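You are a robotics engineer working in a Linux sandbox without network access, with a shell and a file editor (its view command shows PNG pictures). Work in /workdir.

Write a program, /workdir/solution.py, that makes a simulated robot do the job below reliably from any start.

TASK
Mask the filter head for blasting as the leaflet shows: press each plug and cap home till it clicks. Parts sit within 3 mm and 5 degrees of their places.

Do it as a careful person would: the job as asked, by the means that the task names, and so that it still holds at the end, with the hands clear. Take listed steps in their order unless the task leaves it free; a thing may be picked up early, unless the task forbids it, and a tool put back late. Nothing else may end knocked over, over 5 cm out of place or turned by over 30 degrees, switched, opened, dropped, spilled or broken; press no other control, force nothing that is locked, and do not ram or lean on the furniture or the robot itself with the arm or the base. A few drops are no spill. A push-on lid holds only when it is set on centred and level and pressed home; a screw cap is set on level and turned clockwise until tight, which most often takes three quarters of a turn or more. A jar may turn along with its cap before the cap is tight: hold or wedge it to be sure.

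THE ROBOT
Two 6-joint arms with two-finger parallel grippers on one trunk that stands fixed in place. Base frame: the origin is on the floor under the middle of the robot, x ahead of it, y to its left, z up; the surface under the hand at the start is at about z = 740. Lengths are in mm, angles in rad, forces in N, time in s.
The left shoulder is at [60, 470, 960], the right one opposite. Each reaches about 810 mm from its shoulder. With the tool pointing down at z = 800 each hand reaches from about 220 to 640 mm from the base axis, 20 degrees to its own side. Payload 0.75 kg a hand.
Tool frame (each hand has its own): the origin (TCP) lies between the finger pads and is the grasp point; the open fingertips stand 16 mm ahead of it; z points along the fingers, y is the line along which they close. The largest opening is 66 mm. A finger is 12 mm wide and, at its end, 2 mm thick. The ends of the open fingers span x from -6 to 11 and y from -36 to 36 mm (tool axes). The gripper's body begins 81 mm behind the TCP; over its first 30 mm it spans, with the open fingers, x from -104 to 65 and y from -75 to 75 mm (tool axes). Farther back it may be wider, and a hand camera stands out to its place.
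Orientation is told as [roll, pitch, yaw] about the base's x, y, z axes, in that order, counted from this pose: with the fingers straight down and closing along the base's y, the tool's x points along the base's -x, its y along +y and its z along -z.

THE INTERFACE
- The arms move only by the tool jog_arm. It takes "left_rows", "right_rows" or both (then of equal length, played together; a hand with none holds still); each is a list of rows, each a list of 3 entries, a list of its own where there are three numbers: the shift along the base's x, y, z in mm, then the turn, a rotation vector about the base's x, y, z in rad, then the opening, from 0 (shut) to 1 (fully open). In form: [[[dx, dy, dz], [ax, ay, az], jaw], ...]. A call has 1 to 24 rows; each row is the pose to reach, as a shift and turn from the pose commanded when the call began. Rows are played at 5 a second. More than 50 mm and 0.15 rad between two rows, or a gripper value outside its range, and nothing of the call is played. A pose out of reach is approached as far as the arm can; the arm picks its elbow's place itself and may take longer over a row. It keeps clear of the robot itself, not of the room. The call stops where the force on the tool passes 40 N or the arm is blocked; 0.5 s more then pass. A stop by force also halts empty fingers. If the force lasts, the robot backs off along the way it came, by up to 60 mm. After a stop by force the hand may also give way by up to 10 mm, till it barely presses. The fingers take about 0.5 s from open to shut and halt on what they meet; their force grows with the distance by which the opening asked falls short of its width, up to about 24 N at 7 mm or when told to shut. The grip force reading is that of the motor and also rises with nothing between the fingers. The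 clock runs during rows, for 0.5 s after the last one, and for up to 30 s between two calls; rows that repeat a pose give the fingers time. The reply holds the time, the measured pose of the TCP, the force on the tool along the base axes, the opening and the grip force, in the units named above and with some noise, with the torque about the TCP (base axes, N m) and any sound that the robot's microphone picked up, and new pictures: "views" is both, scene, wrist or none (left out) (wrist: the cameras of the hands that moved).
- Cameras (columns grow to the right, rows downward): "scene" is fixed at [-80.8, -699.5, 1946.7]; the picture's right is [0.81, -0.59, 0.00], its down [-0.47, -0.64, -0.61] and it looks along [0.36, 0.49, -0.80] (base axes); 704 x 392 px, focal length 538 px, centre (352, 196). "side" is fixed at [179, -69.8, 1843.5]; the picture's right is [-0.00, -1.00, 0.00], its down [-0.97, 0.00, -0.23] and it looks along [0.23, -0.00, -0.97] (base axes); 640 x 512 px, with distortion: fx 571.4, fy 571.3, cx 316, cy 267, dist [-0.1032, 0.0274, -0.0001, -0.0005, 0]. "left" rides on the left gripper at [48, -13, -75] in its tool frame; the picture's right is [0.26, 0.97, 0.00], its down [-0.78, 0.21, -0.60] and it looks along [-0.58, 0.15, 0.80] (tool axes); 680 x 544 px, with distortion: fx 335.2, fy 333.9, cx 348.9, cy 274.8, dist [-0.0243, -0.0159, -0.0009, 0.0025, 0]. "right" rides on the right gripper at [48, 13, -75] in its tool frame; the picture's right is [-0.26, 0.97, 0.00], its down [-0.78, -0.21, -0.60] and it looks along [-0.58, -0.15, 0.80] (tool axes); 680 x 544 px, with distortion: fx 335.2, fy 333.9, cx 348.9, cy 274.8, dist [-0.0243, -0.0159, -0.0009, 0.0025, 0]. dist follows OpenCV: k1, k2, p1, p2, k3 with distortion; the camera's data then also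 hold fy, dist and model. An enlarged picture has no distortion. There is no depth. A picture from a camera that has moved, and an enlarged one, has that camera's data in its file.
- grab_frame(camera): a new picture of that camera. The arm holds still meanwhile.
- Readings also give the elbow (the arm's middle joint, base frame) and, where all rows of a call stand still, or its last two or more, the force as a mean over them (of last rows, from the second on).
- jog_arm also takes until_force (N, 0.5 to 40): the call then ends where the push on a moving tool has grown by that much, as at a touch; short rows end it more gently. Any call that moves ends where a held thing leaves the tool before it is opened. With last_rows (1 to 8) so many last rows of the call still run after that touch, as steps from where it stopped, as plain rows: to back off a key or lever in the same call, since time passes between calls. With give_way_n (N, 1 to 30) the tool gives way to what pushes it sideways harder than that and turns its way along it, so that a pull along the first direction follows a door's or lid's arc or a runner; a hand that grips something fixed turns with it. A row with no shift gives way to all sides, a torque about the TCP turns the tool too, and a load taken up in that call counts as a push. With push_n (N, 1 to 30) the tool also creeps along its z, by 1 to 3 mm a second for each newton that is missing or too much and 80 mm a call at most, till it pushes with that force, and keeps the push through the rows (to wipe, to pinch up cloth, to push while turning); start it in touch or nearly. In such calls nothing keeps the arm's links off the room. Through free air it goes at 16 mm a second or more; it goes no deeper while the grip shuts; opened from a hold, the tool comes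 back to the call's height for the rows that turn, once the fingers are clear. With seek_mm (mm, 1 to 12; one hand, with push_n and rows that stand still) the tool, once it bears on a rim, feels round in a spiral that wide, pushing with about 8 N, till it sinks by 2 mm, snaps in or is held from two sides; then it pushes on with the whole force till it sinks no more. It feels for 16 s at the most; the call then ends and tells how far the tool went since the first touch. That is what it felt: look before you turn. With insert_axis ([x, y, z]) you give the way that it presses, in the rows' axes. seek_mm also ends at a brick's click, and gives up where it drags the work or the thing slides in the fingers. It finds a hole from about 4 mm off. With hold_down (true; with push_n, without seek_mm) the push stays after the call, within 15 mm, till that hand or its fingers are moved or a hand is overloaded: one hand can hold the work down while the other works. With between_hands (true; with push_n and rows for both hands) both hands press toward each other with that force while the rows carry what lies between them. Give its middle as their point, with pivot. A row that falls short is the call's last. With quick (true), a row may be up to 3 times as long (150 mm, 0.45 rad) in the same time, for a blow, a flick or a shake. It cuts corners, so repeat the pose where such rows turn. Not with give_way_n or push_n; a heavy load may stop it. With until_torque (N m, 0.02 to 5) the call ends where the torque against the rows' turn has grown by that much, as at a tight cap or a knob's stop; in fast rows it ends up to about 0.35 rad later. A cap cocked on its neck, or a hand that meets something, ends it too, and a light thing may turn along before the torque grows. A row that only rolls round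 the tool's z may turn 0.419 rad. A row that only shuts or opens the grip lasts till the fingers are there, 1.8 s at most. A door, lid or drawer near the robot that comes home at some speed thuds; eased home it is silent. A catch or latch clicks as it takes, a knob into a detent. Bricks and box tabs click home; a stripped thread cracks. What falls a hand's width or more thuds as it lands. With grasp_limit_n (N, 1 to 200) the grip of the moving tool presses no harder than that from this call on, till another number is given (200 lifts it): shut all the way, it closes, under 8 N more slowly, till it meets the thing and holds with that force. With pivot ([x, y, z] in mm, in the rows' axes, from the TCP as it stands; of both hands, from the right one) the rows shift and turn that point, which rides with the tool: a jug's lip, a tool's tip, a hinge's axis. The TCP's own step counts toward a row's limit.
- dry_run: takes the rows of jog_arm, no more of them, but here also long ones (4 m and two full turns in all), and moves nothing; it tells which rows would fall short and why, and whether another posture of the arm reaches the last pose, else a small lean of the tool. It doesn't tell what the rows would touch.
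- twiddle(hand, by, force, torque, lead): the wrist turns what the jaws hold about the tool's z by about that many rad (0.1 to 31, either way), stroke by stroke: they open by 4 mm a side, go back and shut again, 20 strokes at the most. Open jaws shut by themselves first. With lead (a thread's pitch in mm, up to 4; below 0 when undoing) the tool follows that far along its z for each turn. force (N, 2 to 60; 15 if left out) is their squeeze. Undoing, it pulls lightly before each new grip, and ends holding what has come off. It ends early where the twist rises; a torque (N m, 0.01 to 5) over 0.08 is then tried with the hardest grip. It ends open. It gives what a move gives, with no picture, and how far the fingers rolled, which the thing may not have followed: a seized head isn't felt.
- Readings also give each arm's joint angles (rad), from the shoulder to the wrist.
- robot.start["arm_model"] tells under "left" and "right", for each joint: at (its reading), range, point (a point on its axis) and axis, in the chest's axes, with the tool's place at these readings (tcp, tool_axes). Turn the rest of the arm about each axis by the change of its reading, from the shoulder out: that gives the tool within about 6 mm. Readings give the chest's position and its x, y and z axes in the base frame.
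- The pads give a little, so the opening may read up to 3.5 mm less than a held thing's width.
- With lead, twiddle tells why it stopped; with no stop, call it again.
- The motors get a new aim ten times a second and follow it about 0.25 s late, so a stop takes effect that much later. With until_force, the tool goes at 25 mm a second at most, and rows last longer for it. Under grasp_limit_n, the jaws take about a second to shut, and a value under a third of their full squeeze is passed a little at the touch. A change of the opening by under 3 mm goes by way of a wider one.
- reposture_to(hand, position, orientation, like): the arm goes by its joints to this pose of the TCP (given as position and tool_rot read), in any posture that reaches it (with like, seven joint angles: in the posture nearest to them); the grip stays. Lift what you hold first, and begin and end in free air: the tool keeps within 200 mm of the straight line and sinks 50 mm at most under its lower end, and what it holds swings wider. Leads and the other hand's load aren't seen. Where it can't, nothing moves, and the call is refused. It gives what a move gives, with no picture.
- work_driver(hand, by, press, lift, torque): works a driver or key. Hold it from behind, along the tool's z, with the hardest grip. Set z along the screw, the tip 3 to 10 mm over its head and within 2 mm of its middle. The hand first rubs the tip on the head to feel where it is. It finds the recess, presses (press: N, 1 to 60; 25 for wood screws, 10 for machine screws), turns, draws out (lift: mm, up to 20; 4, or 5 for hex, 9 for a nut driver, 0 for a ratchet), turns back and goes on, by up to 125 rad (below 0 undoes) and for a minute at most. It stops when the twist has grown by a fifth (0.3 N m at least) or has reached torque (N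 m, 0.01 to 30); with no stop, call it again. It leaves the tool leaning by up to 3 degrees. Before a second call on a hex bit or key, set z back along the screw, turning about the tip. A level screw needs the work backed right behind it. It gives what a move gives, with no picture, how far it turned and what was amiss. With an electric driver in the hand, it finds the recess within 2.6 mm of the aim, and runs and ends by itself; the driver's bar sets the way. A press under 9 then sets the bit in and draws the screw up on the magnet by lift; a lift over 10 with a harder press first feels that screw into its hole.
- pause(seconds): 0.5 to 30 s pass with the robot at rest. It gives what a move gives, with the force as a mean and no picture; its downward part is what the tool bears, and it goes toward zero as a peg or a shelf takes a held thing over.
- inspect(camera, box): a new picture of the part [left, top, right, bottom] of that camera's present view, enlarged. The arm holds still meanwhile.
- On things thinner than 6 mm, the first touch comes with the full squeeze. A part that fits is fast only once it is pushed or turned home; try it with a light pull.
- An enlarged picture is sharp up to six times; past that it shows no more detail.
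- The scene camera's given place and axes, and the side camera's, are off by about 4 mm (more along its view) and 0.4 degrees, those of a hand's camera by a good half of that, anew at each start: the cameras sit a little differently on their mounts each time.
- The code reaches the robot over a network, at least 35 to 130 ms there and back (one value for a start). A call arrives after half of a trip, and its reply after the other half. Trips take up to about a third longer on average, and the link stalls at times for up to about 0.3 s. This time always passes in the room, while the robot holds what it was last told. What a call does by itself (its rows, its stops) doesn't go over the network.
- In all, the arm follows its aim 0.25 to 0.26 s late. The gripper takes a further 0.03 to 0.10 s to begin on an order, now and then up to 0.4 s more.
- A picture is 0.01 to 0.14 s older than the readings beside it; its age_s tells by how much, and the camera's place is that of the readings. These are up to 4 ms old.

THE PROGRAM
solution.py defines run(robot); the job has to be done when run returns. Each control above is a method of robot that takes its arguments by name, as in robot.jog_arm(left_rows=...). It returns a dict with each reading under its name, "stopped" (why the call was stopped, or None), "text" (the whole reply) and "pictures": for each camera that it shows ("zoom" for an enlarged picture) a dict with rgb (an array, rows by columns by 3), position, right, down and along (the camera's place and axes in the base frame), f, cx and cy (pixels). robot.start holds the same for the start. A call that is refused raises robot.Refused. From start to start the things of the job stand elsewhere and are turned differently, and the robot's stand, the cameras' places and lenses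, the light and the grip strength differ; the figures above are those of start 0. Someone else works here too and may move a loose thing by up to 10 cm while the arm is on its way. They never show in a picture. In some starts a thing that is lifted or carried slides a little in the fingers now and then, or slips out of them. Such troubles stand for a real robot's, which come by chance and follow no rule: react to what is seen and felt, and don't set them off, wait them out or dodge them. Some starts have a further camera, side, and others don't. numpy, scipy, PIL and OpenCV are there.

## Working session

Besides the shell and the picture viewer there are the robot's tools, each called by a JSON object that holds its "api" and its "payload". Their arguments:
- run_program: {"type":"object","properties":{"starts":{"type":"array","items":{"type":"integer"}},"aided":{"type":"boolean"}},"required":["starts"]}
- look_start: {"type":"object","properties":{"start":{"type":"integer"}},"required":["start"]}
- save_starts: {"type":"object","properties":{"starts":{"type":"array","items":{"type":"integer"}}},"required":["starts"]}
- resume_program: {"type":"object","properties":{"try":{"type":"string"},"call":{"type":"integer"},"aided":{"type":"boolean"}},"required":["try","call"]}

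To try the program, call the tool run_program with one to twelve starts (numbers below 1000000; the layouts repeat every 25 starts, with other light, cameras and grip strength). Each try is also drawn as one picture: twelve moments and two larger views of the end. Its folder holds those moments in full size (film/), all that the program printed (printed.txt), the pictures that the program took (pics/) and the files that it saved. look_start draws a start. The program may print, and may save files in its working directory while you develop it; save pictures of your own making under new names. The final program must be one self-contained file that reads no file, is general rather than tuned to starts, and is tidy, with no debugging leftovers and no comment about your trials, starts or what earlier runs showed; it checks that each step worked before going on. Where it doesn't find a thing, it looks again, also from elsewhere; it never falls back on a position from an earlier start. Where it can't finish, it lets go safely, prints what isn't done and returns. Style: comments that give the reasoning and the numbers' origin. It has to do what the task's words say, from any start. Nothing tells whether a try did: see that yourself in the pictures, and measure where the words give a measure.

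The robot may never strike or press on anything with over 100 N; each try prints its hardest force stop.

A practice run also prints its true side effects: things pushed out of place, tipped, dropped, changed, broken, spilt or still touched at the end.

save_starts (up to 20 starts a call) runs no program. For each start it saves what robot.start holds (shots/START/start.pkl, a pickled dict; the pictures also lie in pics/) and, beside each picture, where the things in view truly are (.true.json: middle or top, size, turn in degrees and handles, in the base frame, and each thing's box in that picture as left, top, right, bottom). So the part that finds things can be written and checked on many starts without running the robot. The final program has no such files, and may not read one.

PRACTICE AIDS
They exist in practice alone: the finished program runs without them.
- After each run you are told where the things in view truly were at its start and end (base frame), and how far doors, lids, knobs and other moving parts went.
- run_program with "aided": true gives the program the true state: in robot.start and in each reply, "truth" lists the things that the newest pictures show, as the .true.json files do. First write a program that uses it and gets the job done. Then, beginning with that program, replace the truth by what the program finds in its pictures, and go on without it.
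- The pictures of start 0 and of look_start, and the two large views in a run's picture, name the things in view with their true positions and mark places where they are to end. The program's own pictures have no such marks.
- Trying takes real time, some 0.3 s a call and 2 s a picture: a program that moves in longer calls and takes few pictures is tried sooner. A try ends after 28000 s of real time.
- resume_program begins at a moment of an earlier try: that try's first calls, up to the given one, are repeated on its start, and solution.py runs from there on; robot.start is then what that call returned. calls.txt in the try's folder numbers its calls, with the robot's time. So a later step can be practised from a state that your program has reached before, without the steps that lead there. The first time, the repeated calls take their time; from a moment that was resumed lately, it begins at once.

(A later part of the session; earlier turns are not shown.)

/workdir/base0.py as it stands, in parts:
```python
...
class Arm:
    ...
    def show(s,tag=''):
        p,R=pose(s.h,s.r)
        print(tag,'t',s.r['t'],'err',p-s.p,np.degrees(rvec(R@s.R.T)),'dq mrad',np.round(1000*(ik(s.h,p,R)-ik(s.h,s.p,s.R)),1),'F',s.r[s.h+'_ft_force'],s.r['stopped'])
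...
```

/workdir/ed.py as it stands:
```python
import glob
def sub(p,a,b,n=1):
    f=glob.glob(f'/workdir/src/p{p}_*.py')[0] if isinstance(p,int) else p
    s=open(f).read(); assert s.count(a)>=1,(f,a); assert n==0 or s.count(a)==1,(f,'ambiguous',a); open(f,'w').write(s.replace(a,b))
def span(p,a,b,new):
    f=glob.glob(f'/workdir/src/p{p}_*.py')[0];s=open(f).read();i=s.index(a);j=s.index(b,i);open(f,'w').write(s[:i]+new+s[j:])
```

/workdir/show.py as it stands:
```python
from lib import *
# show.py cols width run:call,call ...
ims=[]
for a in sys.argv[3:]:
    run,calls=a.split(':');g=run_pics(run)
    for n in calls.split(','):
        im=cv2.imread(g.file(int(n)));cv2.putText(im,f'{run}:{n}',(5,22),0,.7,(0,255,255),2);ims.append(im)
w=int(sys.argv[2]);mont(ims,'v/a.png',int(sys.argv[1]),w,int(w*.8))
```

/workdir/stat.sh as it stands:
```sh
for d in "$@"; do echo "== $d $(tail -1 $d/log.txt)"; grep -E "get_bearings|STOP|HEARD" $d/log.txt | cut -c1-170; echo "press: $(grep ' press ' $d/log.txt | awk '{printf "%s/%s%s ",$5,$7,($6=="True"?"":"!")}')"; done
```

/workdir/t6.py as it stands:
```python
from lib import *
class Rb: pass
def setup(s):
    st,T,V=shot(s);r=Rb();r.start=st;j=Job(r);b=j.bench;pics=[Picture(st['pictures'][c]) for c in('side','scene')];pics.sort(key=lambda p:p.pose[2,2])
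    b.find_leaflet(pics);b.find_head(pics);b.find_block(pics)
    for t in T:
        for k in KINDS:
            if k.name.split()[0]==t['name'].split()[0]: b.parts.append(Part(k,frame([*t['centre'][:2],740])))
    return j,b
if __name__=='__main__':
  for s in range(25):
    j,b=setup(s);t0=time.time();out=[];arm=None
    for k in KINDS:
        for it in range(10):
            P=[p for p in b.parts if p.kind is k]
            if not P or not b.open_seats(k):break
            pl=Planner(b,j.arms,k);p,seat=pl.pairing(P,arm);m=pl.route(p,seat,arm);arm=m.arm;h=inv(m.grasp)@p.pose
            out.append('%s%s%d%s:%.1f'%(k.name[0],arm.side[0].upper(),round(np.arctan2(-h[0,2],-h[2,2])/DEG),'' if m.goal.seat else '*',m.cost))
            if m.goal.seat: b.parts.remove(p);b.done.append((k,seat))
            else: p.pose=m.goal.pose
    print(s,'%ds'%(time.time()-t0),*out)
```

{"api": "run_program", "payload": {"starts": [24,16,19,23,1,2,4,5,7,8,12,21]}}

```text
start 24: the program ran to its end; ended at 683 s after 419 calls; force stops 0; side effects: none; picture: runs/022_start24/film.png
truly, at the start (base frame, mm): filter head middle [543.0, 19.0, 761.0], turned -72.0 degrees; yellow spigot cap middle [439.0, -176.0, 750.0], turned -127.0 degrees; blue masking plug middle [371.0, 367.0, 756.0], turned 55.0 degrees; blue masking plug middle [563.0, 350.0, 758.0], turned 53.0 degrees; green masking plug middle [388.0, 153.0, 756.0], turned -28.0 degrees; green masking plug middle [369.0, 255.0, 751.0], turned -100.0 degrees; green masking plug middle [620.0, 206.0, 756.0], turned -158.0 degrees; orange masking plug middle [604.0, 251.0, 756.0], turned -179.0 degrees; orange masking plug middle [429.0, 495.0, 749.0], turned 140.0 degrees; red stud cap middle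 [687.0, -169.0, 752.0], turned 176.0 degrees; red stud cap middle [586.0, -262.0, 752.0], turned 51.0 degrees; red stud cap middle [404.0, -108.0, 752.0], turned 137.0 degrees; red stud cap middle [353.0, -229.0, 752.0], turned 134.0 degrees; plug block middle [486.0, 332.0, 749.0], turned -90.0 degrees
truly, at the end (base frame, mm): filter head middle [542.0, 19.0, 761.0], turned -72.0 degrees; yellow spigot cap middle [542.0, 19.0, 777.0], turned -52.0 degrees; blue masking plug middle [519.0, 90.0, 781.0], turned 22.0 degrees; blue masking plug middle [565.0, -51.0, 781.0], turned 3.0 degrees; green masking plug middle [579.0, 82.0, 781.0], turned -47.0 degrees; green masking plug middle [609.0, -10.0, 781.0], turned 86.0 degrees; green masking plug middle [597.0, 37.0, 781.0], turned 151.0 degrees; orange masking plug middle [499.0, -26.0, 781.0], turned 153.0 degrees; orange masking plug middle [481.0, 31.0, 781.0], turned -180.0 degrees; red stud cap middle [629.0, -60.0, 777.0], turned 166.0 degrees; red stud cap middle [456.0, 98.0, 777.0], turned 140.0 degrees; red stud cap middle [566.0, 134.0, 777.0], turned 170.0 degrees; red stud cap middle [519.0, -96.0, 777.0], turned 141.0 degrees; plug block middle [484.0, 332.0, 749.0], turned -90.0 degrees
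All plugs and caps are home.

start 16: the program ran to its end; ended at 683 s after 410 calls; force stops 0; side effects: none; picture: runs/022_start16/film.png
truly, at the start (base frame, mm): filter head middle [396.0, 172.0, 761.0], turned 5.0 degrees; yellow spigot cap middle [644.0, -133.0, 750.0], turned -27.0 degrees; blue masking plug middle [647.0, 257.0, 756.0], turned -129.0 degrees; blue masking plug middle [403.0, 341.0, 756.0], turned 144.0 degrees; green masking plug middle [544.0, 579.0, 751.0], turned -174.0 degrees; green masking plug middle [678.0, 490.0, 756.0], turned 56.0 degrees; green masking plug middle [425.0, 402.0, 756.0], turned -71.0 degrees; orange masking plug middle [632.0, 442.0, 756.0], turned -26.0 degrees; orange masking plug middle [652.0, 317.0, 756.0], turned 174.0 degrees; red stud cap middle [430.0, 38.0, 752.0], turned 178.0 degrees; red stud cap middle [662.0, 61.0, 752.0], turned 179.0 degrees; red stud cap middle [676.0, 157.0, 752.0], turned 27.0 degrees; red stud cap middle [500.0, -108.0, 752.0], turned 58.0 degrees; plug block middle [536.0, 432.0, 749.0], turned -90.0 degrees
truly, at the end (base frame, mm): filter head middle [396.0, 172.0, 761.0], turned 5.0 degrees; yellow spigot cap middle [396.0, 172.0, 777.0], turned 28.0 degrees; blue masking plug middle [469.0, 178.0, 781.0], turned -151.0 degrees; blue masking plug middle [322.0, 166.0, 781.0], turned 109.0 degrees; green masking plug middle [439.0, 230.0, 781.0], turned 10.0 degrees; green masking plug middle [343.0, 222.0, 781.0], turned 8.0 degrees; green masking plug middle [391.0, 230.0, 781.0], turned -80.0 degrees; orange masking plug middle [430.0, 120.0, 781.0], turned -41.0 degrees; orange masking plug middle [370.0, 115.0, 781.0], turned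 132.0 degrees; red stud cap middle [289.0, 221.0, 777.0], turned -155.0 degrees; red stud cap middle [492.0, 238.0, 777.0], turned 90.0 degrees; red stud cap middle [502.0, 123.0, 777.0], turned 81.0 degrees; red stud cap middle [299.0, 106.0, 777.0], turned 81.0 degrees; plug block middle [536.0, 432.0, 749.0], turned -90.0 degrees
All plugs and caps are home.

start 19: the program ran to its end; ended at 694 s after 426 calls; force stops 0; side effects: none; picture: runs/022_start19/film.png
truly, at the start (base frame, mm): filter head middle [418.0, -3.0, 761.0], turned 59.0 degrees; yellow spigot cap middle [482.0, -287.0, 750.0], turned 47.0 degrees; blue masking plug middle [331.0, 211.0, 756.0], turned -94.0 degrees; blue masking plug middle [424.0, 177.0, 755.0], turned -78.0 degrees; green masking plug middle [653.0, 258.0, 756.0], turned -6.0 degrees; green masking plug middle [376.0, 273.0, 756.0], turned 113.0 degrees; green masking plug middle [394.0, 198.0, 756.0], turned 111.0 degrees; orange masking plug middle [591.0, 20.0, 756.0], turned 51.0 degrees; orange masking plug middle [423.0, 482.0, 756.0], turned -155.0 degrees; red stud cap middle [581.0, -169.0, 752.0], turned 14.0 degrees; red stud cap middle [486.0, -404.0, 752.0], turned 45.0 degrees; red stud cap middle [623.0, -87.0, 752.0], turned -13.0 degrees; red stud cap middle [594.0, -330.0, 752.0], turned 7.0 degrees; plug block middle [536.0, 282.0, 749.0], turned -90.0 degrees
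truly, at the end (base frame, mm): filter head middle [418.0, -3.0, 761.0], turned 59.0 degrees; yellow spigot cap middle [418.0, -3.0, 777.0], turned 72.0 degrees; blue masking plug middle [456.0, 61.0, 781.0], turned -119.0 degrees; blue masking plug middle [380.0, -67.0, 781.0], turned -150.0 degrees; green masking plug middle [396.0, 66.0, 781.0], turned -44.0 degrees; green masking plug middle [347.0, -17.0, 781.0], turned 113.0 degrees; green masking plug middle [368.0, 27.0, 781.0], turned 105.0 degrees; orange masking plug middle [450.0, -57.0, 781.0], turned 38.0 degrees; orange masking plug middle [481.0, -5.0, 781.0], turned 108.0 degrees; red stud cap middle [520.0, 56.0, 777.0], turned 60.0 degrees; red stud cap middle [416.0, -120.0, 777.0], turned 80.0 degrees; red stud cap middle [420.0, 114.0, 777.0], turned 0.0 degrees; red stud cap middle [316.0, -61.0, 777.0], turned 54.0 degrees; plug block middle [536.0, 282.0, 749.0], turned -90.0 degrees
All plugs and caps are home.

start 23: the program ran to its end; ended at 686 s after 418 calls; force stops 0; side effects: none; picture: runs/022_start23/film.png
truly, at the start (base frame, mm): filter head middle [518.0, -63.0, 761.0], turned -3.0 degrees; yellow spigot cap middle [492.0, -202.0, 750.0], turned 169.0 degrees; blue masking plug middle [607.0, 270.0, 756.0], turned -14.0 degrees; blue masking plug middle [369.0, 83.0, 756.0], turned -68.0 degrees; green masking plug middle [549.0, 454.0, 756.0], turned 117.0 degrees; green masking plug middle [630.0, 117.0, 756.0], turned 71.0 degrees; green masking plug middle [573.0, 56.0, 756.0], turned -176.0 degrees; orange masking plug middle [535.0, 124.0, 749.0], turned 48.0 degrees; orange masking plug middle [370.0, 443.0, 756.0], turned -117.0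 degrees; red stud cap middle [398.0, -282.0, 752.0], turned -57.0 degrees; red stud cap middle [445.0, -281.0, 752.0], turned -61.0 degrees; red stud cap middle [360.0, -110.0, 752.0], turned 165.0 degrees; red stud cap middle [629.0, -294.0, 752.0], turned -43.0 degrees; plug block middle [496.0, 269.0, 749.0], turned -82.0 degrees
truly, at the end (base frame, mm): filter head middle [518.0, -63.0, 761.0], turned -3.0 degrees; yellow spigot cap middle [518.0, -63.0, 777.0], turned 174.0 degrees; blue masking plug middle [444.0, -58.0, 781.0], turned -44.0 degrees; blue masking plug middle [591.0, -67.0, 781.0], turned -96.0 degrees; green masking plug middle [473.0, -6.0, 781.0], turned 70.0 degrees; green masking plug middle [521.0, -5.0, 781.0], turned 60.0 degrees; green masking plug middle [569.0, -12.0, 781.0], turned -97.0 degrees; orange masking plug middle [544.0, -119.0, 781.0], turned 113.0 degrees; orange masking plug middle [484.0, -116.0, 781.0], turned -82.0 degrees; red stud cap middle [412.0, -115.0, 777.0], turned -53.0 degrees; red stud cap middle [419.0, 1.0, 777.0], turned -23.0 degrees; red stud cap middle [616.0, -126.0, 777.0], turned 131.0 degrees; red stud cap middle [623.0, -11.0, 777.0], turned 24.0 degrees; plug block middle [496.0, 269.0, 749.0], turned -82.0 degrees
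After 5 parts: the green plug isn't where it was seen
After 6 parts: the orange plug isn't seen in the fingers
After 6 parts: the orange plug isn't seen in the fingers
All plugs and caps are home.

start 1: the program ran to its end; ended at 585 s after 364 calls; force stops 0; side effects: none; picture: runs/022_start1/film.png
truly, at the start (base frame, mm): filter head middle [420.0, 98.0, 761.0], turned -176.0 degrees; yellow spigot cap middle [419.0, -142.0, 750.0], turned -24.0 degrees; blue masking plug middle [342.0, 408.0, 756.0], turned 140.0 degrees; blue masking plug middle [316.0, 478.0, 756.0], turned 138.0 degrees; green masking plug middle [493.0, 232.0, 756.0], turned 156.0 degrees; green masking plug middle [384.0, 281.0, 756.0], turned -47.0 degrees; green masking plug middle [610.0, 500.0, 756.0], turned -1.0 degrees; orange masking plug middle [324.0, 313.0, 756.0], turned 32.0 degrees; orange masking plug middle [551.0, -51.0, 756.0], turned 79.0 degrees; red stud cap middle [586.0, 19.0, 752.0], turned -90.0 degrees; red stud cap middle [407.0, -310.0, 752.0], turned -180.0 degrees; red stud cap middle [486.0, -225.0, 752.0], turned -150.0 degrees; red stud cap middle [586.0, -309.0, 752.0], turned -70.0 degrees; plug block middle [486.0, 382.0, 749.0], turned -90.0 degrees
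truly, at the end (base frame, mm): filter head middle [420.0, 98.0, 761.0], turned -176.0 degrees; yellow spigot cap middle [420.0, 98.0, 777.0], turned -43.0 degrees; blue masking plug middle [347.0, 92.0, 781.0], turned 94.0 degrees; blue masking plug middle [494.0, 103.0, 781.0], turned 105.0 degrees; green masking plug middle [376.0, 40.0, 781.0], turned 133.0 degrees; green masking plug middle [472.0, 47.0, 781.0], turned -46.0 degrees; green masking plug middle [425.0, 40.0, 781.0], turned -51.0 degrees; orange masking plug middle [446.0, 155.0, 781.0], turned 25.0 degrees; orange masking plug middle [386.0, 150.0, 781.0], turned 100.0 degrees; red stud cap middle [518.0, 163.0, 777.0], turned -134.0 degrees; red stud cap middle [323.0, 32.0, 777.0], turned -129.0 degrees; red stud cap middle [314.0, 148.0, 777.0], turned -144.0 degrees; red stud cap middle [526.0, 47.0, 777.0], turned -83.0 degrees; plug block middle [486.0, 382.0, 749.0], turned -90.0 degrees
All plugs and caps are home.

start 2: the program ran to its end; ended at 962 s after 517 calls; force stops 0; side effects: none; picture: runs/022_start2/film.png
truly, at the start (base frame, mm): filter head middle [571.0, -8.0, 761.0], turned -88.0 degrees; yellow spigot cap middle [482.0, -187.0, 750.0], turned 28.0 degrees; blue masking plug middle [504.0, 449.0, 756.0], turned 77.0 degrees; blue masking plug middle [313.0, 308.0, 756.0], turned 173.0 degrees; green masking plug middle [668.0, 397.0, 756.0], turned -34.0 degrees; green masking plug middle [416.0, 150.0, 756.0], turned 81.0 degrees; green masking plug middle [396.0, 33.0, 756.0], turned -140.0 degrees; orange masking plug middle [557.0, 434.0, 756.0], turned 167.0 degrees; orange masking plug middle [654.0, 152.0, 756.0], turned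 5.0 degrees; red stud cap middle [576.0, -248.0, 752.0], turned -89.0 degrees; red stud cap middle [451.0, -55.0, 752.0], turned -40.0 degrees; red stud cap middle [636.0, -326.0, 752.0], turned 168.0 degrees; red stud cap middle [708.0, -214.0, 752.0], turned 0.0 degrees; plug block middle [536.0, 282.0, 749.0], turned -90.0 degrees
truly, at the end (base frame, mm): filter head middle [570.0, -8.0, 761.0], turned -88.0 degrees; yellow spigot cap middle [570.0, -8.0, 777.0], turned 110.0 degrees; blue masking plug middle [573.0, -82.0, 781.0], turned -11.0 degrees; blue masking plug middle [568.0, 66.0, 781.0], turned 112.0 degrees; green masking plug middle [623.0, 42.0, 781.0], turned -97.0 degrees; green masking plug middle [628.0, -6.0, 781.0], turned -22.0 degrees; green masking plug middle [626.0, -54.0, 781.0], turned -127.0 degrees; orange masking plug middle [514.0, 20.0, 781.0], turned 153.0 degrees; orange masking plug middle [516.0, -40.0, 781.0], turned -14.0 degrees; red stud cap middle [516.0, -112.0, 777.0], turned -66.0 degrees; red stud cap middle [625.0, 96.0, 777.0], turned -25.0 degrees; red stud cap middle [632.0, -108.0, 777.0], turned -161.0 degrees; red stud cap middle [708.0, -214.0, 752.0], turned 0.0 degrees; plug block middle [536.0, 282.0, 749.0], turned -90.0 degrees
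After 9 parts: the red stud cap isn't where it was seen
After 11 parts: there is no way to take the red stud cap to its seat
After 11 parts: there is no way to take the red stud cap to its seat
After 11 parts: there is no way to take the red stud cap to its seat
After 11 parts: there is no way to take the red stud cap to its seat
After 11 parts: there is no way to take the red stud cap to its seat
After 11 parts: there is no way to take the red stud cap to its seat
After 11 parts: there is no way to take the red stud cap to its seat
After 11 parts: there is no way to take the red stud cap to its seat
After 11 parts: there is no way to take the red stud cap to its seat
After 11 parts: there is no way to take the red stud cap to its seat
After 11 parts: there is no way to take the red stud cap to its seat
After 11 parts: there is no way to take the red stud cap to its seat
After 11 parts: there is no way to take the red stud cap to its seat
After 11 parts: there is no way to take the red stud cap to its seat
After 11 parts: there is no way to take the red stud cap to its seat
After 11 parts: there is no way to take the red stud cap to its seat
After 11 parts: there is no way to take the red stud cap to its seat
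After 11 parts: there is no way to take the red stud cap to its seat
Not done: 1 x red stud cap

start 4: the program ran to its end; ended at 605 s after 392 calls; force stops 0; side effects: none; picture: runs/022_start4/film.png
truly, at the start (base frame, mm): filter head middle [495.0, -50.0, 761.0], turned -90.0 degrees; yellow spigot cap middle [565.0, -237.0, 750.0], turned -180.0 degrees; blue masking plug middle [596.0, 118.0, 756.0], turned 129.0 degrees; blue masking plug middle [312.0, 119.0, 756.0], turned -116.0 degrees; green masking plug middle [584.0, 248.0, 756.0], turned 2.0 degrees; green masking plug middle [682.0, 375.0, 756.0], turned 70.0 degrees; green masking plug middle [430.0, 411.0, 756.0], turned 144.0 degrees; orange masking plug middle [291.0, 26.0, 756.0], turned 24.0 degrees; orange masking plug middle [336.0, -122.0, 756.0], turned -166.0 degrees; red stud cap middle [309.0, -28.0, 752.0], turned -40.0 degrees; red stud cap middle [331.0, -323.0, 752.0], turned 176.0 degrees; red stud cap middle [574.0, -320.0, 752.0], turned -16.0 degrees; red stud cap middle [353.0, -255.0, 752.0], turned 46.0 degrees; plug block middle [486.0, 232.0, 749.0], turned -90.0 degrees
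truly, at the end (base frame, mm): filter head middle [495.0, -50.0, 761.0], turned -90.0 degrees; yellow spigot cap middle [495.0, -50.0, 777.0], turned -160.0 degrees; blue masking plug middle [495.0, 24.0, 781.0], turned 117.0 degrees; blue masking plug middle [495.0, -124.0, 781.0], turned -148.0 degrees; green masking plug middle [549.0, -2.0, 781.0], turned 18.0 degrees; green masking plug middle [553.0, -50.0, 781.0], turned 1.0 degrees; green masking plug middle [549.0, -98.0, 781.0], turned 40.0 degrees; orange masking plug middle [440.0, -20.0, 781.0], turned 3.0 degrees; orange masking plug middle [440.0, -80.0, 781.0], turned -175.0 degrees; red stud cap middle [552.0, 52.0, 777.0], turned -14.0 degrees; red stud cap middle [437.0, -152.0, 777.0], turned -160.0 degrees; red stud cap middle [436.0, 52.0, 777.0], turned 19.0 degrees; red stud cap middle [553.0, -152.0, 777.0], turned 24.0 degrees; plug block middle [486.0, 232.0, 749.0], turned -90.0 degrees
All plugs and caps are home.

start 5: the program ran to its end; ended at 681 s after 402 calls; force stops 0; side effects: none; picture: runs/022_start5/film.png
truly, at the start (base frame, mm): filter head middle [503.0, 113.0, 761.0], turned -91.0 degrees; yellow spigot cap middle [491.0, -197.0, 750.0], turned 109.0 degrees; blue masking plug middle [606.0, 375.0, 756.0], turned 50.0 degrees; blue masking plug middle [705.0, 432.0, 756.0], turned 151.0 degrees; green masking plug middle [622.0, 449.0, 756.0], turned -113.0 degrees; green masking plug middle [266.0, 278.0, 756.0], turned -157.0 degrees; green masking plug middle [338.0, 164.0, 756.0], turned -14.0 degrees; orange masking plug middle [364.0, 110.0, 756.0], turned -164.0 degrees; orange masking plug middle [614.0, 157.0, 756.0],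 turned 175.0 degrees; red stud cap middle [463.0, -139.0, 752.0], turned 163.0 degrees; red stud cap middle [512.0, -106.0, 752.0], turned -55.0 degrees; red stud cap middle [517.0, -63.0, 752.0], turned 150.0 degrees; red stud cap middle [311.0, -155.0, 752.0], turned -176.0 degrees; plug block middle [486.0, 431.0, 749.0], turned -90.0 degrees
truly, at the end (base frame, mm): filter head middle [502.0, 113.0, 761.0], turned -91.0 degrees; yellow spigot cap middle [502.0, 113.0, 777.0], turned 53.0 degrees; blue masking plug middle [503.0, 187.0, 781.0], turned 35.0 degrees; blue masking plug middle [501.0, 39.0, 781.0], turned 115.0 degrees; green masking plug middle [556.0, 64.0, 781.0], turned -163.0 degrees; green masking plug middle [557.0, 160.0, 781.0], turned -139.0 degrees; green masking plug middle [560.0, 112.0, 781.0], turned 13.0 degrees; orange masking plug middle [448.0, 144.0, 781.0], turned -160.0 degrees; orange masking plug middle [447.0, 84.0, 781.0], turned 160.0 degrees; red stud cap middle [443.0, 12.0, 777.0], turned -180.0 degrees; red stud cap middle [559.0, 10.0, 777.0], turned 6.0 degrees; red stud cap middle [562.0, 214.0, 777.0], turned 102.0 degrees; red stud cap middle [446.0, 216.0, 777.0], turned -97.0 degrees; plug block middle [486.0, 431.0, 749.0], turned -90.0 degrees
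After 1 parts: the blue plug has moved
All plugs and caps are home.

start 7: the program ran to its end; ended at 696 s after 428 calls; force stops 0; side effects: none; picture: runs/022_start7/film.png
truly, at the start (base frame, mm): filter head middle [536.0, -110.0, 761.0], turned -90.0 degrees; yellow spigot cap middle [326.0, -213.0, 750.0], turned -111.0 degrees; blue masking plug middle [630.0, 123.0, 756.0], turned 28.0 degrees; blue masking plug middle [310.0, 93.0, 756.0], turned 146.0 degrees; green masking plug middle [717.0, 366.0, 756.0], turned -90.0 degrees; green masking plug middle [431.0, 65.0, 756.0], turned 66.0 degrees; green masking plug middle [639.0, 454.0, 756.0], turned -89.0 degrees; orange masking plug middle [370.0, 269.0, 756.0], turned -70.0 degrees; orange masking plug middle [540.0, 66.0, 756.0], turned 62.0 degrees; red stud cap middle [384.0, -225.0, 752.0], turned -12.0 degrees; red stud cap middle [444.0, -471.0, 752.0], turned 66.0 degrees; red stud cap middle [505.0, -286.0, 752.0], turned -24.0 degrees; red stud cap middle [540.0, -372.0, 752.0], turned 104.0 degrees; plug block middle [536.0, 281.0, 749.0], turned -90.0 degrees
truly, at the end (base frame, mm): filter head middle [535.0, -110.0, 761.0], turned -90.0 degrees; yellow spigot cap middle [535.0, -110.0, 777.0], turned -120.0 degrees; blue masking plug middle [535.0, -36.0, 781.0], turned 9.0 degrees; blue masking plug middle [535.0, -184.0, 781.0], turned 114.0 degrees; green masking plug middle [589.0, -62.0, 781.0], turned -157.0 degrees; green masking plug middle [589.0, -158.0, 781.0], turned 49.0 degrees; green masking plug middle [593.0, -110.0, 781.0], turned -146.0 degrees; orange masking plug middle [480.0, -80.0, 781.0], turned -163.0 degrees; orange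 masking plug middle [480.0, -140.0, 781.0], turned 0.0 degrees; red stud cap middle [477.0, -212.0, 777.0], turned -13.0 degrees; red stud cap middle [593.0, -212.0, 777.0], turned 104.0 degrees; red stud cap middle [477.0, -8.0, 777.0], turned 9.0 degrees; red stud cap middle [593.0, -8.0, 777.0], turned 38.0 degrees; plug block middle [536.0, 281.0, 749.0], turned -90.0 degrees
All plugs and caps are home.

start 8: the program ran to its end; ended at 691 s after 431 calls; force stops 0; side effects: none; picture: runs/022_start8/film.png
truly, at the start (base frame, mm): filter head middle [569.0, -19.0, 761.0], turned -92.0 degrees; yellow spigot cap middle [484.0, -232.0, 750.0], turned -155.0 degrees; blue masking plug middle [720.0, 194.0, 756.0], turned -99.0 degrees; blue masking plug middle [309.0, 332.0, 756.0], turned -129.0 degrees; green masking plug middle [396.0, 294.0, 756.0], turned -176.0 degrees; green masking plug middle [648.0, 201.0, 756.0], turned 136.0 degrees; green masking plug middle [274.0, 116.0, 756.0], turned -103.0 degrees; orange masking plug middle [664.0, 397.0, 756.0], turned 58.0 degrees; orange masking plug middle [434.0, 49.0, 756.0], turned 118.0 degrees; red stud cap middle [389.0, -279.0, 752.0], turned -115.0 degrees; red stud cap middle [484.0, -372.0, 752.0], turned -111.0 degrees; red stud cap middle [681.0, -432.0, 752.0], turned -90.0 degrees; red stud cap middle [402.0, -38.0, 752.0], turned -11.0 degrees; plug block middle [536.0, 282.0, 749.0], turned -90.0 degrees
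truly, at the end (base frame, mm): filter head middle [568.0, -19.0, 761.0], turned -92.0 degrees; yellow spigot cap middle [568.0, -19.0, 777.0], turned -107.0 degrees; blue masking plug middle [566.0, -93.0, 781.0], turned -141.0 degrees; blue masking plug middle [570.0, 55.0, 781.0], turned 150.0 degrees; green masking plug middle [626.0, -20.0, 781.0], turned 60.0 degrees; green masking plug middle [624.0, 28.0, 781.0], turned 83.0 degrees; green masking plug middle [621.0, -68.0, 781.0], turned -160.0 degrees; orange masking plug middle [513.0, -47.0, 781.0], turned 24.0 degrees; orange masking plug middle [514.0, 13.0, 781.0], turned 111.0 degrees; red stud cap middle [508.0, -119.0, 777.0], turned -127.0 degrees; red stud cap middle [623.0, -122.0, 777.0], turned -52.0 degrees; red stud cap middle [513.0, 85.0, 777.0], turned -28.0 degrees; red stud cap middle [629.0, 82.0, 777.0], turned 33.0 degrees; plug block middle [536.0, 282.0, 749.0], turned -90.0 degrees
All plugs and caps are home.

start 12: the program ran to its end; ended at 718 s after 433 calls; force stops 0; side effects: none; picture: runs/022_start12/film.png
truly, at the start (base frame, mm): filter head middle [495.0, -50.0, 761.0], turned -90.0 degrees; yellow spigot cap middle [625.0, -30.0, 750.0], turned -25.0 degrees; blue masking plug middle [601.0, 173.0, 756.0], turned 45.0 degrees; blue masking plug middle [417.0, 415.0, 756.0], turned 50.0 degrees; green masking plug middle [652.0, 286.0, 756.0], turned -15.0 degrees; green masking plug middle [342.0, -24.0, 756.0], turned 161.0 degrees; green masking plug middle [295.0, 156.0, 756.0], turned -106.0 degrees; orange masking plug middle [352.0, 99.0, 756.0], turned 151.0 degrees; orange masking plug middle [301.0, 112.0, 756.0],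 turned -159.0 degrees; red stud cap middle [492.0, -235.0, 752.0], turned -47.0 degrees; red stud cap middle [622.0, -214.0, 752.0], turned -85.0 degrees; red stud cap middle [311.0, -294.0, 752.0], turned -178.0 degrees; red stud cap middle [372.0, -315.0, 752.0], turned 80.0 degrees; plug block middle [486.0, 231.0, 749.0], turned -90.0 degrees
truly, at the end (base frame, mm): filter head middle [495.0, -50.0, 761.0], turned -90.0 degrees; yellow spigot cap middle [495.0, -50.0, 777.0], turned 22.0 degrees; blue masking plug middle [495.0, -124.0, 781.0], turned -38.0 degrees; blue masking plug middle [495.0, 24.0, 781.0], turned -31.0 degrees; green masking plug middle [549.0, -2.0, 781.0], turned -45.0 degrees; green masking plug middle [549.0, -98.0, 781.0], turned 138.0 degrees; green masking plug middle [553.0, -50.0, 781.0], turned -117.0 degrees; orange masking plug middle [440.0, -81.0, 781.0], turned 133.0 degrees; orange masking plug middle [440.0, -21.0, 781.0], turned -177.0 degrees; red stud cap middle [553.0, 52.0, 777.0], turned -92.0 degrees; red stud cap middle [437.0, 51.0, 777.0], turned -54.0 degrees; red stud cap middle [553.0, -152.0, 777.0], turned 167.0 degrees; red stud cap middle [437.0, -153.0, 777.0], turned 90.0 degrees; plug block middle [486.0, 231.0, 749.0], turned -90.0 degrees
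All plugs and caps are home.

start 21: the program ran to its end; ended at 756 s after 477 calls; force stops 0; side effects: none; picture: runs/022_start21/film.png
truly, at the start (base frame, mm): filter head middle [541.0, 59.0, 761.0], turned -89.0 degrees; yellow spigot cap middle [511.0, -122.0, 750.0], turned -15.0 degrees; blue masking plug middle [601.0, 239.0, 756.0], turned 13.0 degrees; blue masking plug middle [300.0, 300.0, 756.0], turned -150.0 degrees; green masking plug middle [725.0, 364.0, 756.0], turned 153.0 degrees; green masking plug middle [661.0, 540.0, 756.0], turned 89.0 degrees; green masking plug middle [310.0, 241.0, 756.0], turned -71.0 degrees; orange masking plug middle [432.0, 408.0, 756.0], turned -169.0 degrees; orange masking plug middle [391.0, 102.0, 756.0], turned 157.0 degrees; red stud cap middle [541.0, -215.0, 752.0], turned 52.0 degrees; red stud cap middle [620.0, -103.0, 752.0], turned -84.0 degrees; red stud cap middle [521.0, -304.0, 752.0], turned -19.0 degrees; red stud cap middle [367.0, -234.0, 752.0], turned 146.0 degrees; plug block middle [536.0, 381.0, 749.0], turned -90.0 degrees
truly, at the end (base frame, mm): filter head middle [541.0, 59.0, 761.0], turned -89.0 degrees; yellow spigot cap middle [541.0, 59.0, 777.0], turned -75.0 degrees; blue masking plug middle [542.0, -15.0, 781.0], turned -53.0 degrees; blue masking plug middle [540.0, 133.0, 781.0], turned -146.0 degrees; green masking plug middle [596.0, 11.0, 781.0], turned 132.0 degrees; green masking plug middle [599.0, 59.0, 781.0], turned 29.0 degrees; green masking plug middle [595.0, 107.0, 781.0], turned -110.0 degrees; orange masking plug middle [486.0, 88.0, 781.0], turned 134.0 degrees; orange masking plug middle [486.0, 28.0, 781.0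], turned 161.0 degrees; red stud cap middle [484.0, -44.0, 777.0], turned 66.0 degrees; red stud cap middle [600.0, -43.0, 777.0], turned -62.0 degrees; red stud cap middle [598.0, 161.0, 777.0], turned 47.0 degrees; red stud cap middle [482.0, 160.0, 777.0], turned -164.0 degrees; plug block middle [536.0, 381.0, 749.0], turned -90.0 degrees
After 3 parts: the fingers have missed the green plug
All plugs and caps are home.
```

```bash
cd /workdir
mkdir -p bak && cp -r src bak/src022
f(){ grep -m$3 -B$2 "PRINT After" runs/022_start$1/log.txt | grep -vE "survey|find_head" | cut -c1-170; echo; }; f 2 6 2; f 5 6 1; f 21 12 1; f 23 9 3 | tail -32; grep -hE "STOP|HEARD" runs/022_*/log.txt
```

```text
314   grip 29.0 29.0 [ 0.3 -0.2 -0.5]
316   see_head = True Fit<574.6 0.7 740.0 t0.1> 195 0.84
316   follow_part = Fit<629.9 104.3 763.0 t2.0> 113 0.82
316   follow_part = Fit<629.8 104.4 763.3 t1.4> 112 0.82
316 > advance red stud cap
316   route = Move 0.5 right <571.6 -238.3 770.5 t160.0> q[ 0.4 0.8 1.4 -0.1 0.6 0.1] -> (102, -58) <521.0 -103.7 765.1 t0.1>
322 PRINT After 9 parts: the red stud cap isn't where it was seen
--
397   follow_part = Fit<639.0 -94.9 764.1 t2.1> 110 0.80
397   follow_part = Fit<638.6 -95.0 764.8 t1.0> 104 0.76
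397 > advance red stud cap
397   route = Move 3.0 right <706.5 -209.9 768.4 t130.0> q[ 0.3 1.1 1. 1. 0.4 -1.2] -> (-102, -58) <515.2 104.1 764.6 t0.1>
399   follow_part = Fit<718.9 -196.8 740.2 t2.1> 118 0.84
399   route = Move inf left <720.0 -196.1 733.6 t10.0> q[-0.8 1.8 0.2 3. 2. 1.3] -> (-102, -58) <515.2 104.1 764.6 t0.1>
399 PRINT After 11 parts: there is no way to take the red stud cap to its seat

53   get_bearings = None left [-0.8 0.2 -0.4 1.7 -0.8 1.3] True <505.6 110.4 740.1 t0.2>
55   follow_part = Fit<611.5 373.6 737.0 t0.8> 112 0.92
55   route = Move 0.0 left <609.0 373.9 778.5 t160.0> q[-0.2 0.7 1.5 0. 0.6 -0.1] -> (-74, 0) <507.0 184.4 764.9 t0.2>
55 > pick b<609.8 373.8 740.0 t0.0> <609.0 373.9 778.5 t160.0>
57   alight = [-0. 0.3 0. ]
58   follow_part = Fit<609.8 373.8 740.0 t0.0> 0 0.00
58 PRINT After 1 parts: the blue plug has moved

115   follow_part = Fit<548.6 -16.6 763.0 t1.1> 92 0.73
115 > advance green plug
115   route = Move 0.4 left <661.7 543.0 778.1 t150.0> q[ 0.1 0.8 1.4 0.1 0.4 -0.1] -> (0, 58) <603.8 59.0 764.9 t0.2>
118   follow_part = Fit<666.0 543.6 735.6 t0.8> 99 0.86
118   route = Move 0.4 left <658.5 540.5 777.8 t145.0> q[ 0. 0.8 1.4 0.6 0.4 -0.9] -> (0, 58) <603.8 59.0 764.9 t0.2>
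118 > pick g<662.1 542.2 740.0 t0.0> <658.5 540.5 777.8 t145.0>
120   alight = [-0.1 0.9 -0.3]
121   follow_part = Fit<663.6 543.1 738.8 t0.3> 109 0.87
122   alight = [-0.5 -0.1 0.3]
124   lower = None [-1.8 -0.8 -2. ]
125   grip 0.0 0.1 [-0.2 -1.2 -1. ]
126   grip 38.0 37.9 [0.6 1.4 1. ]
126 PRINT After 3 parts: the fingers have missed the green plug

144   alight = [ 0. 0.9 -2.4]
145   alight = [-0.3 -0.2 1. ]
149   press = None 24.8 True 4
150   grip 38.0 37.9 [-1.4 1.3 -0.8]
152   see_head = True Fit<508.5 -65.2 740.3 t0.1> 284 0.90
152   follow_part = Fit<511.1 -7.4 765.0 t0.1> 90 0.76
152   follow_part = Fit<513.4 -8.2 763.6 t1.6> 83 0.71
152 > advance green plug
152   route = Move 0.5 left <561.9 51.7 777.8 t145.0> q[-0.7 0.9 1.1 0.3 0.5 -0.4] -> (48, 54) <559.0 -13.7 765.2 t0.1>
156 PRINT After 5 parts: the green plug isn't where it was seen
--
197   route = Move 12.9 left <524.8 135.5 763.4 t150.7> q[-0.5 0.9 1.3 -0.6 0.7 1.4] -> None <398.6 97.9 751.9 t100.7>
197 > pick o<524.6 136.6 751.9 t100.7> <524.8 135.5 763.4 t150.7>
199   alight = [-1.2 0.6 -1.1]
200   follow_part = Fit<524.5 136.2 751.2 t100.1> 75 0.91
201   alight = [-0.5 0.6 -1.6]
203   lower = None [-1.5 0.4 0.8]
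204   grip 0.0 8.8 [-0. -0. -0.2]
206   follow_part = Fit<521.4 136.2 824.3 t99.9> 0 0.00
206   follow_part = Fit<521.4 136.2 824.3 t99.9> 0 0.00
206 PRINT After 6 parts: the orange plug isn't seen in the fingers
206 > recover
208   follow_part = Fit<520.4 137.0 822.7 t100.0> 0 0.00
208   follow_part = Fit<520.4 137.0 822.7 t100.0> 0 0.00
208 PRINT After 6 parts: the orange plug isn't seen in the fingers
```

```bash
cd /workdir && wc src/*.py && ls runs | tail -20
```

```text
  240  1365  9127 src/p1_geom.py
  337  2110 16483 src/p2_vision.py
  265  1654 12996 src/p3_arm.py
  265  1680 13837 src/p4_survey.py
   94   652  4718 src/p5_plan.py
  431  2229 20171 src/p6_job.py
 1632  9690 77332 total
019_start3
020_start3
021_start13
021_start14
021_start22
021_start24
021_start3
021_start6
022_start1
022_start12
022_start16
022_start19
022_start2
022_start21
022_start23
022_start24
022_start4
022_start5
022_start7
022_start8
```

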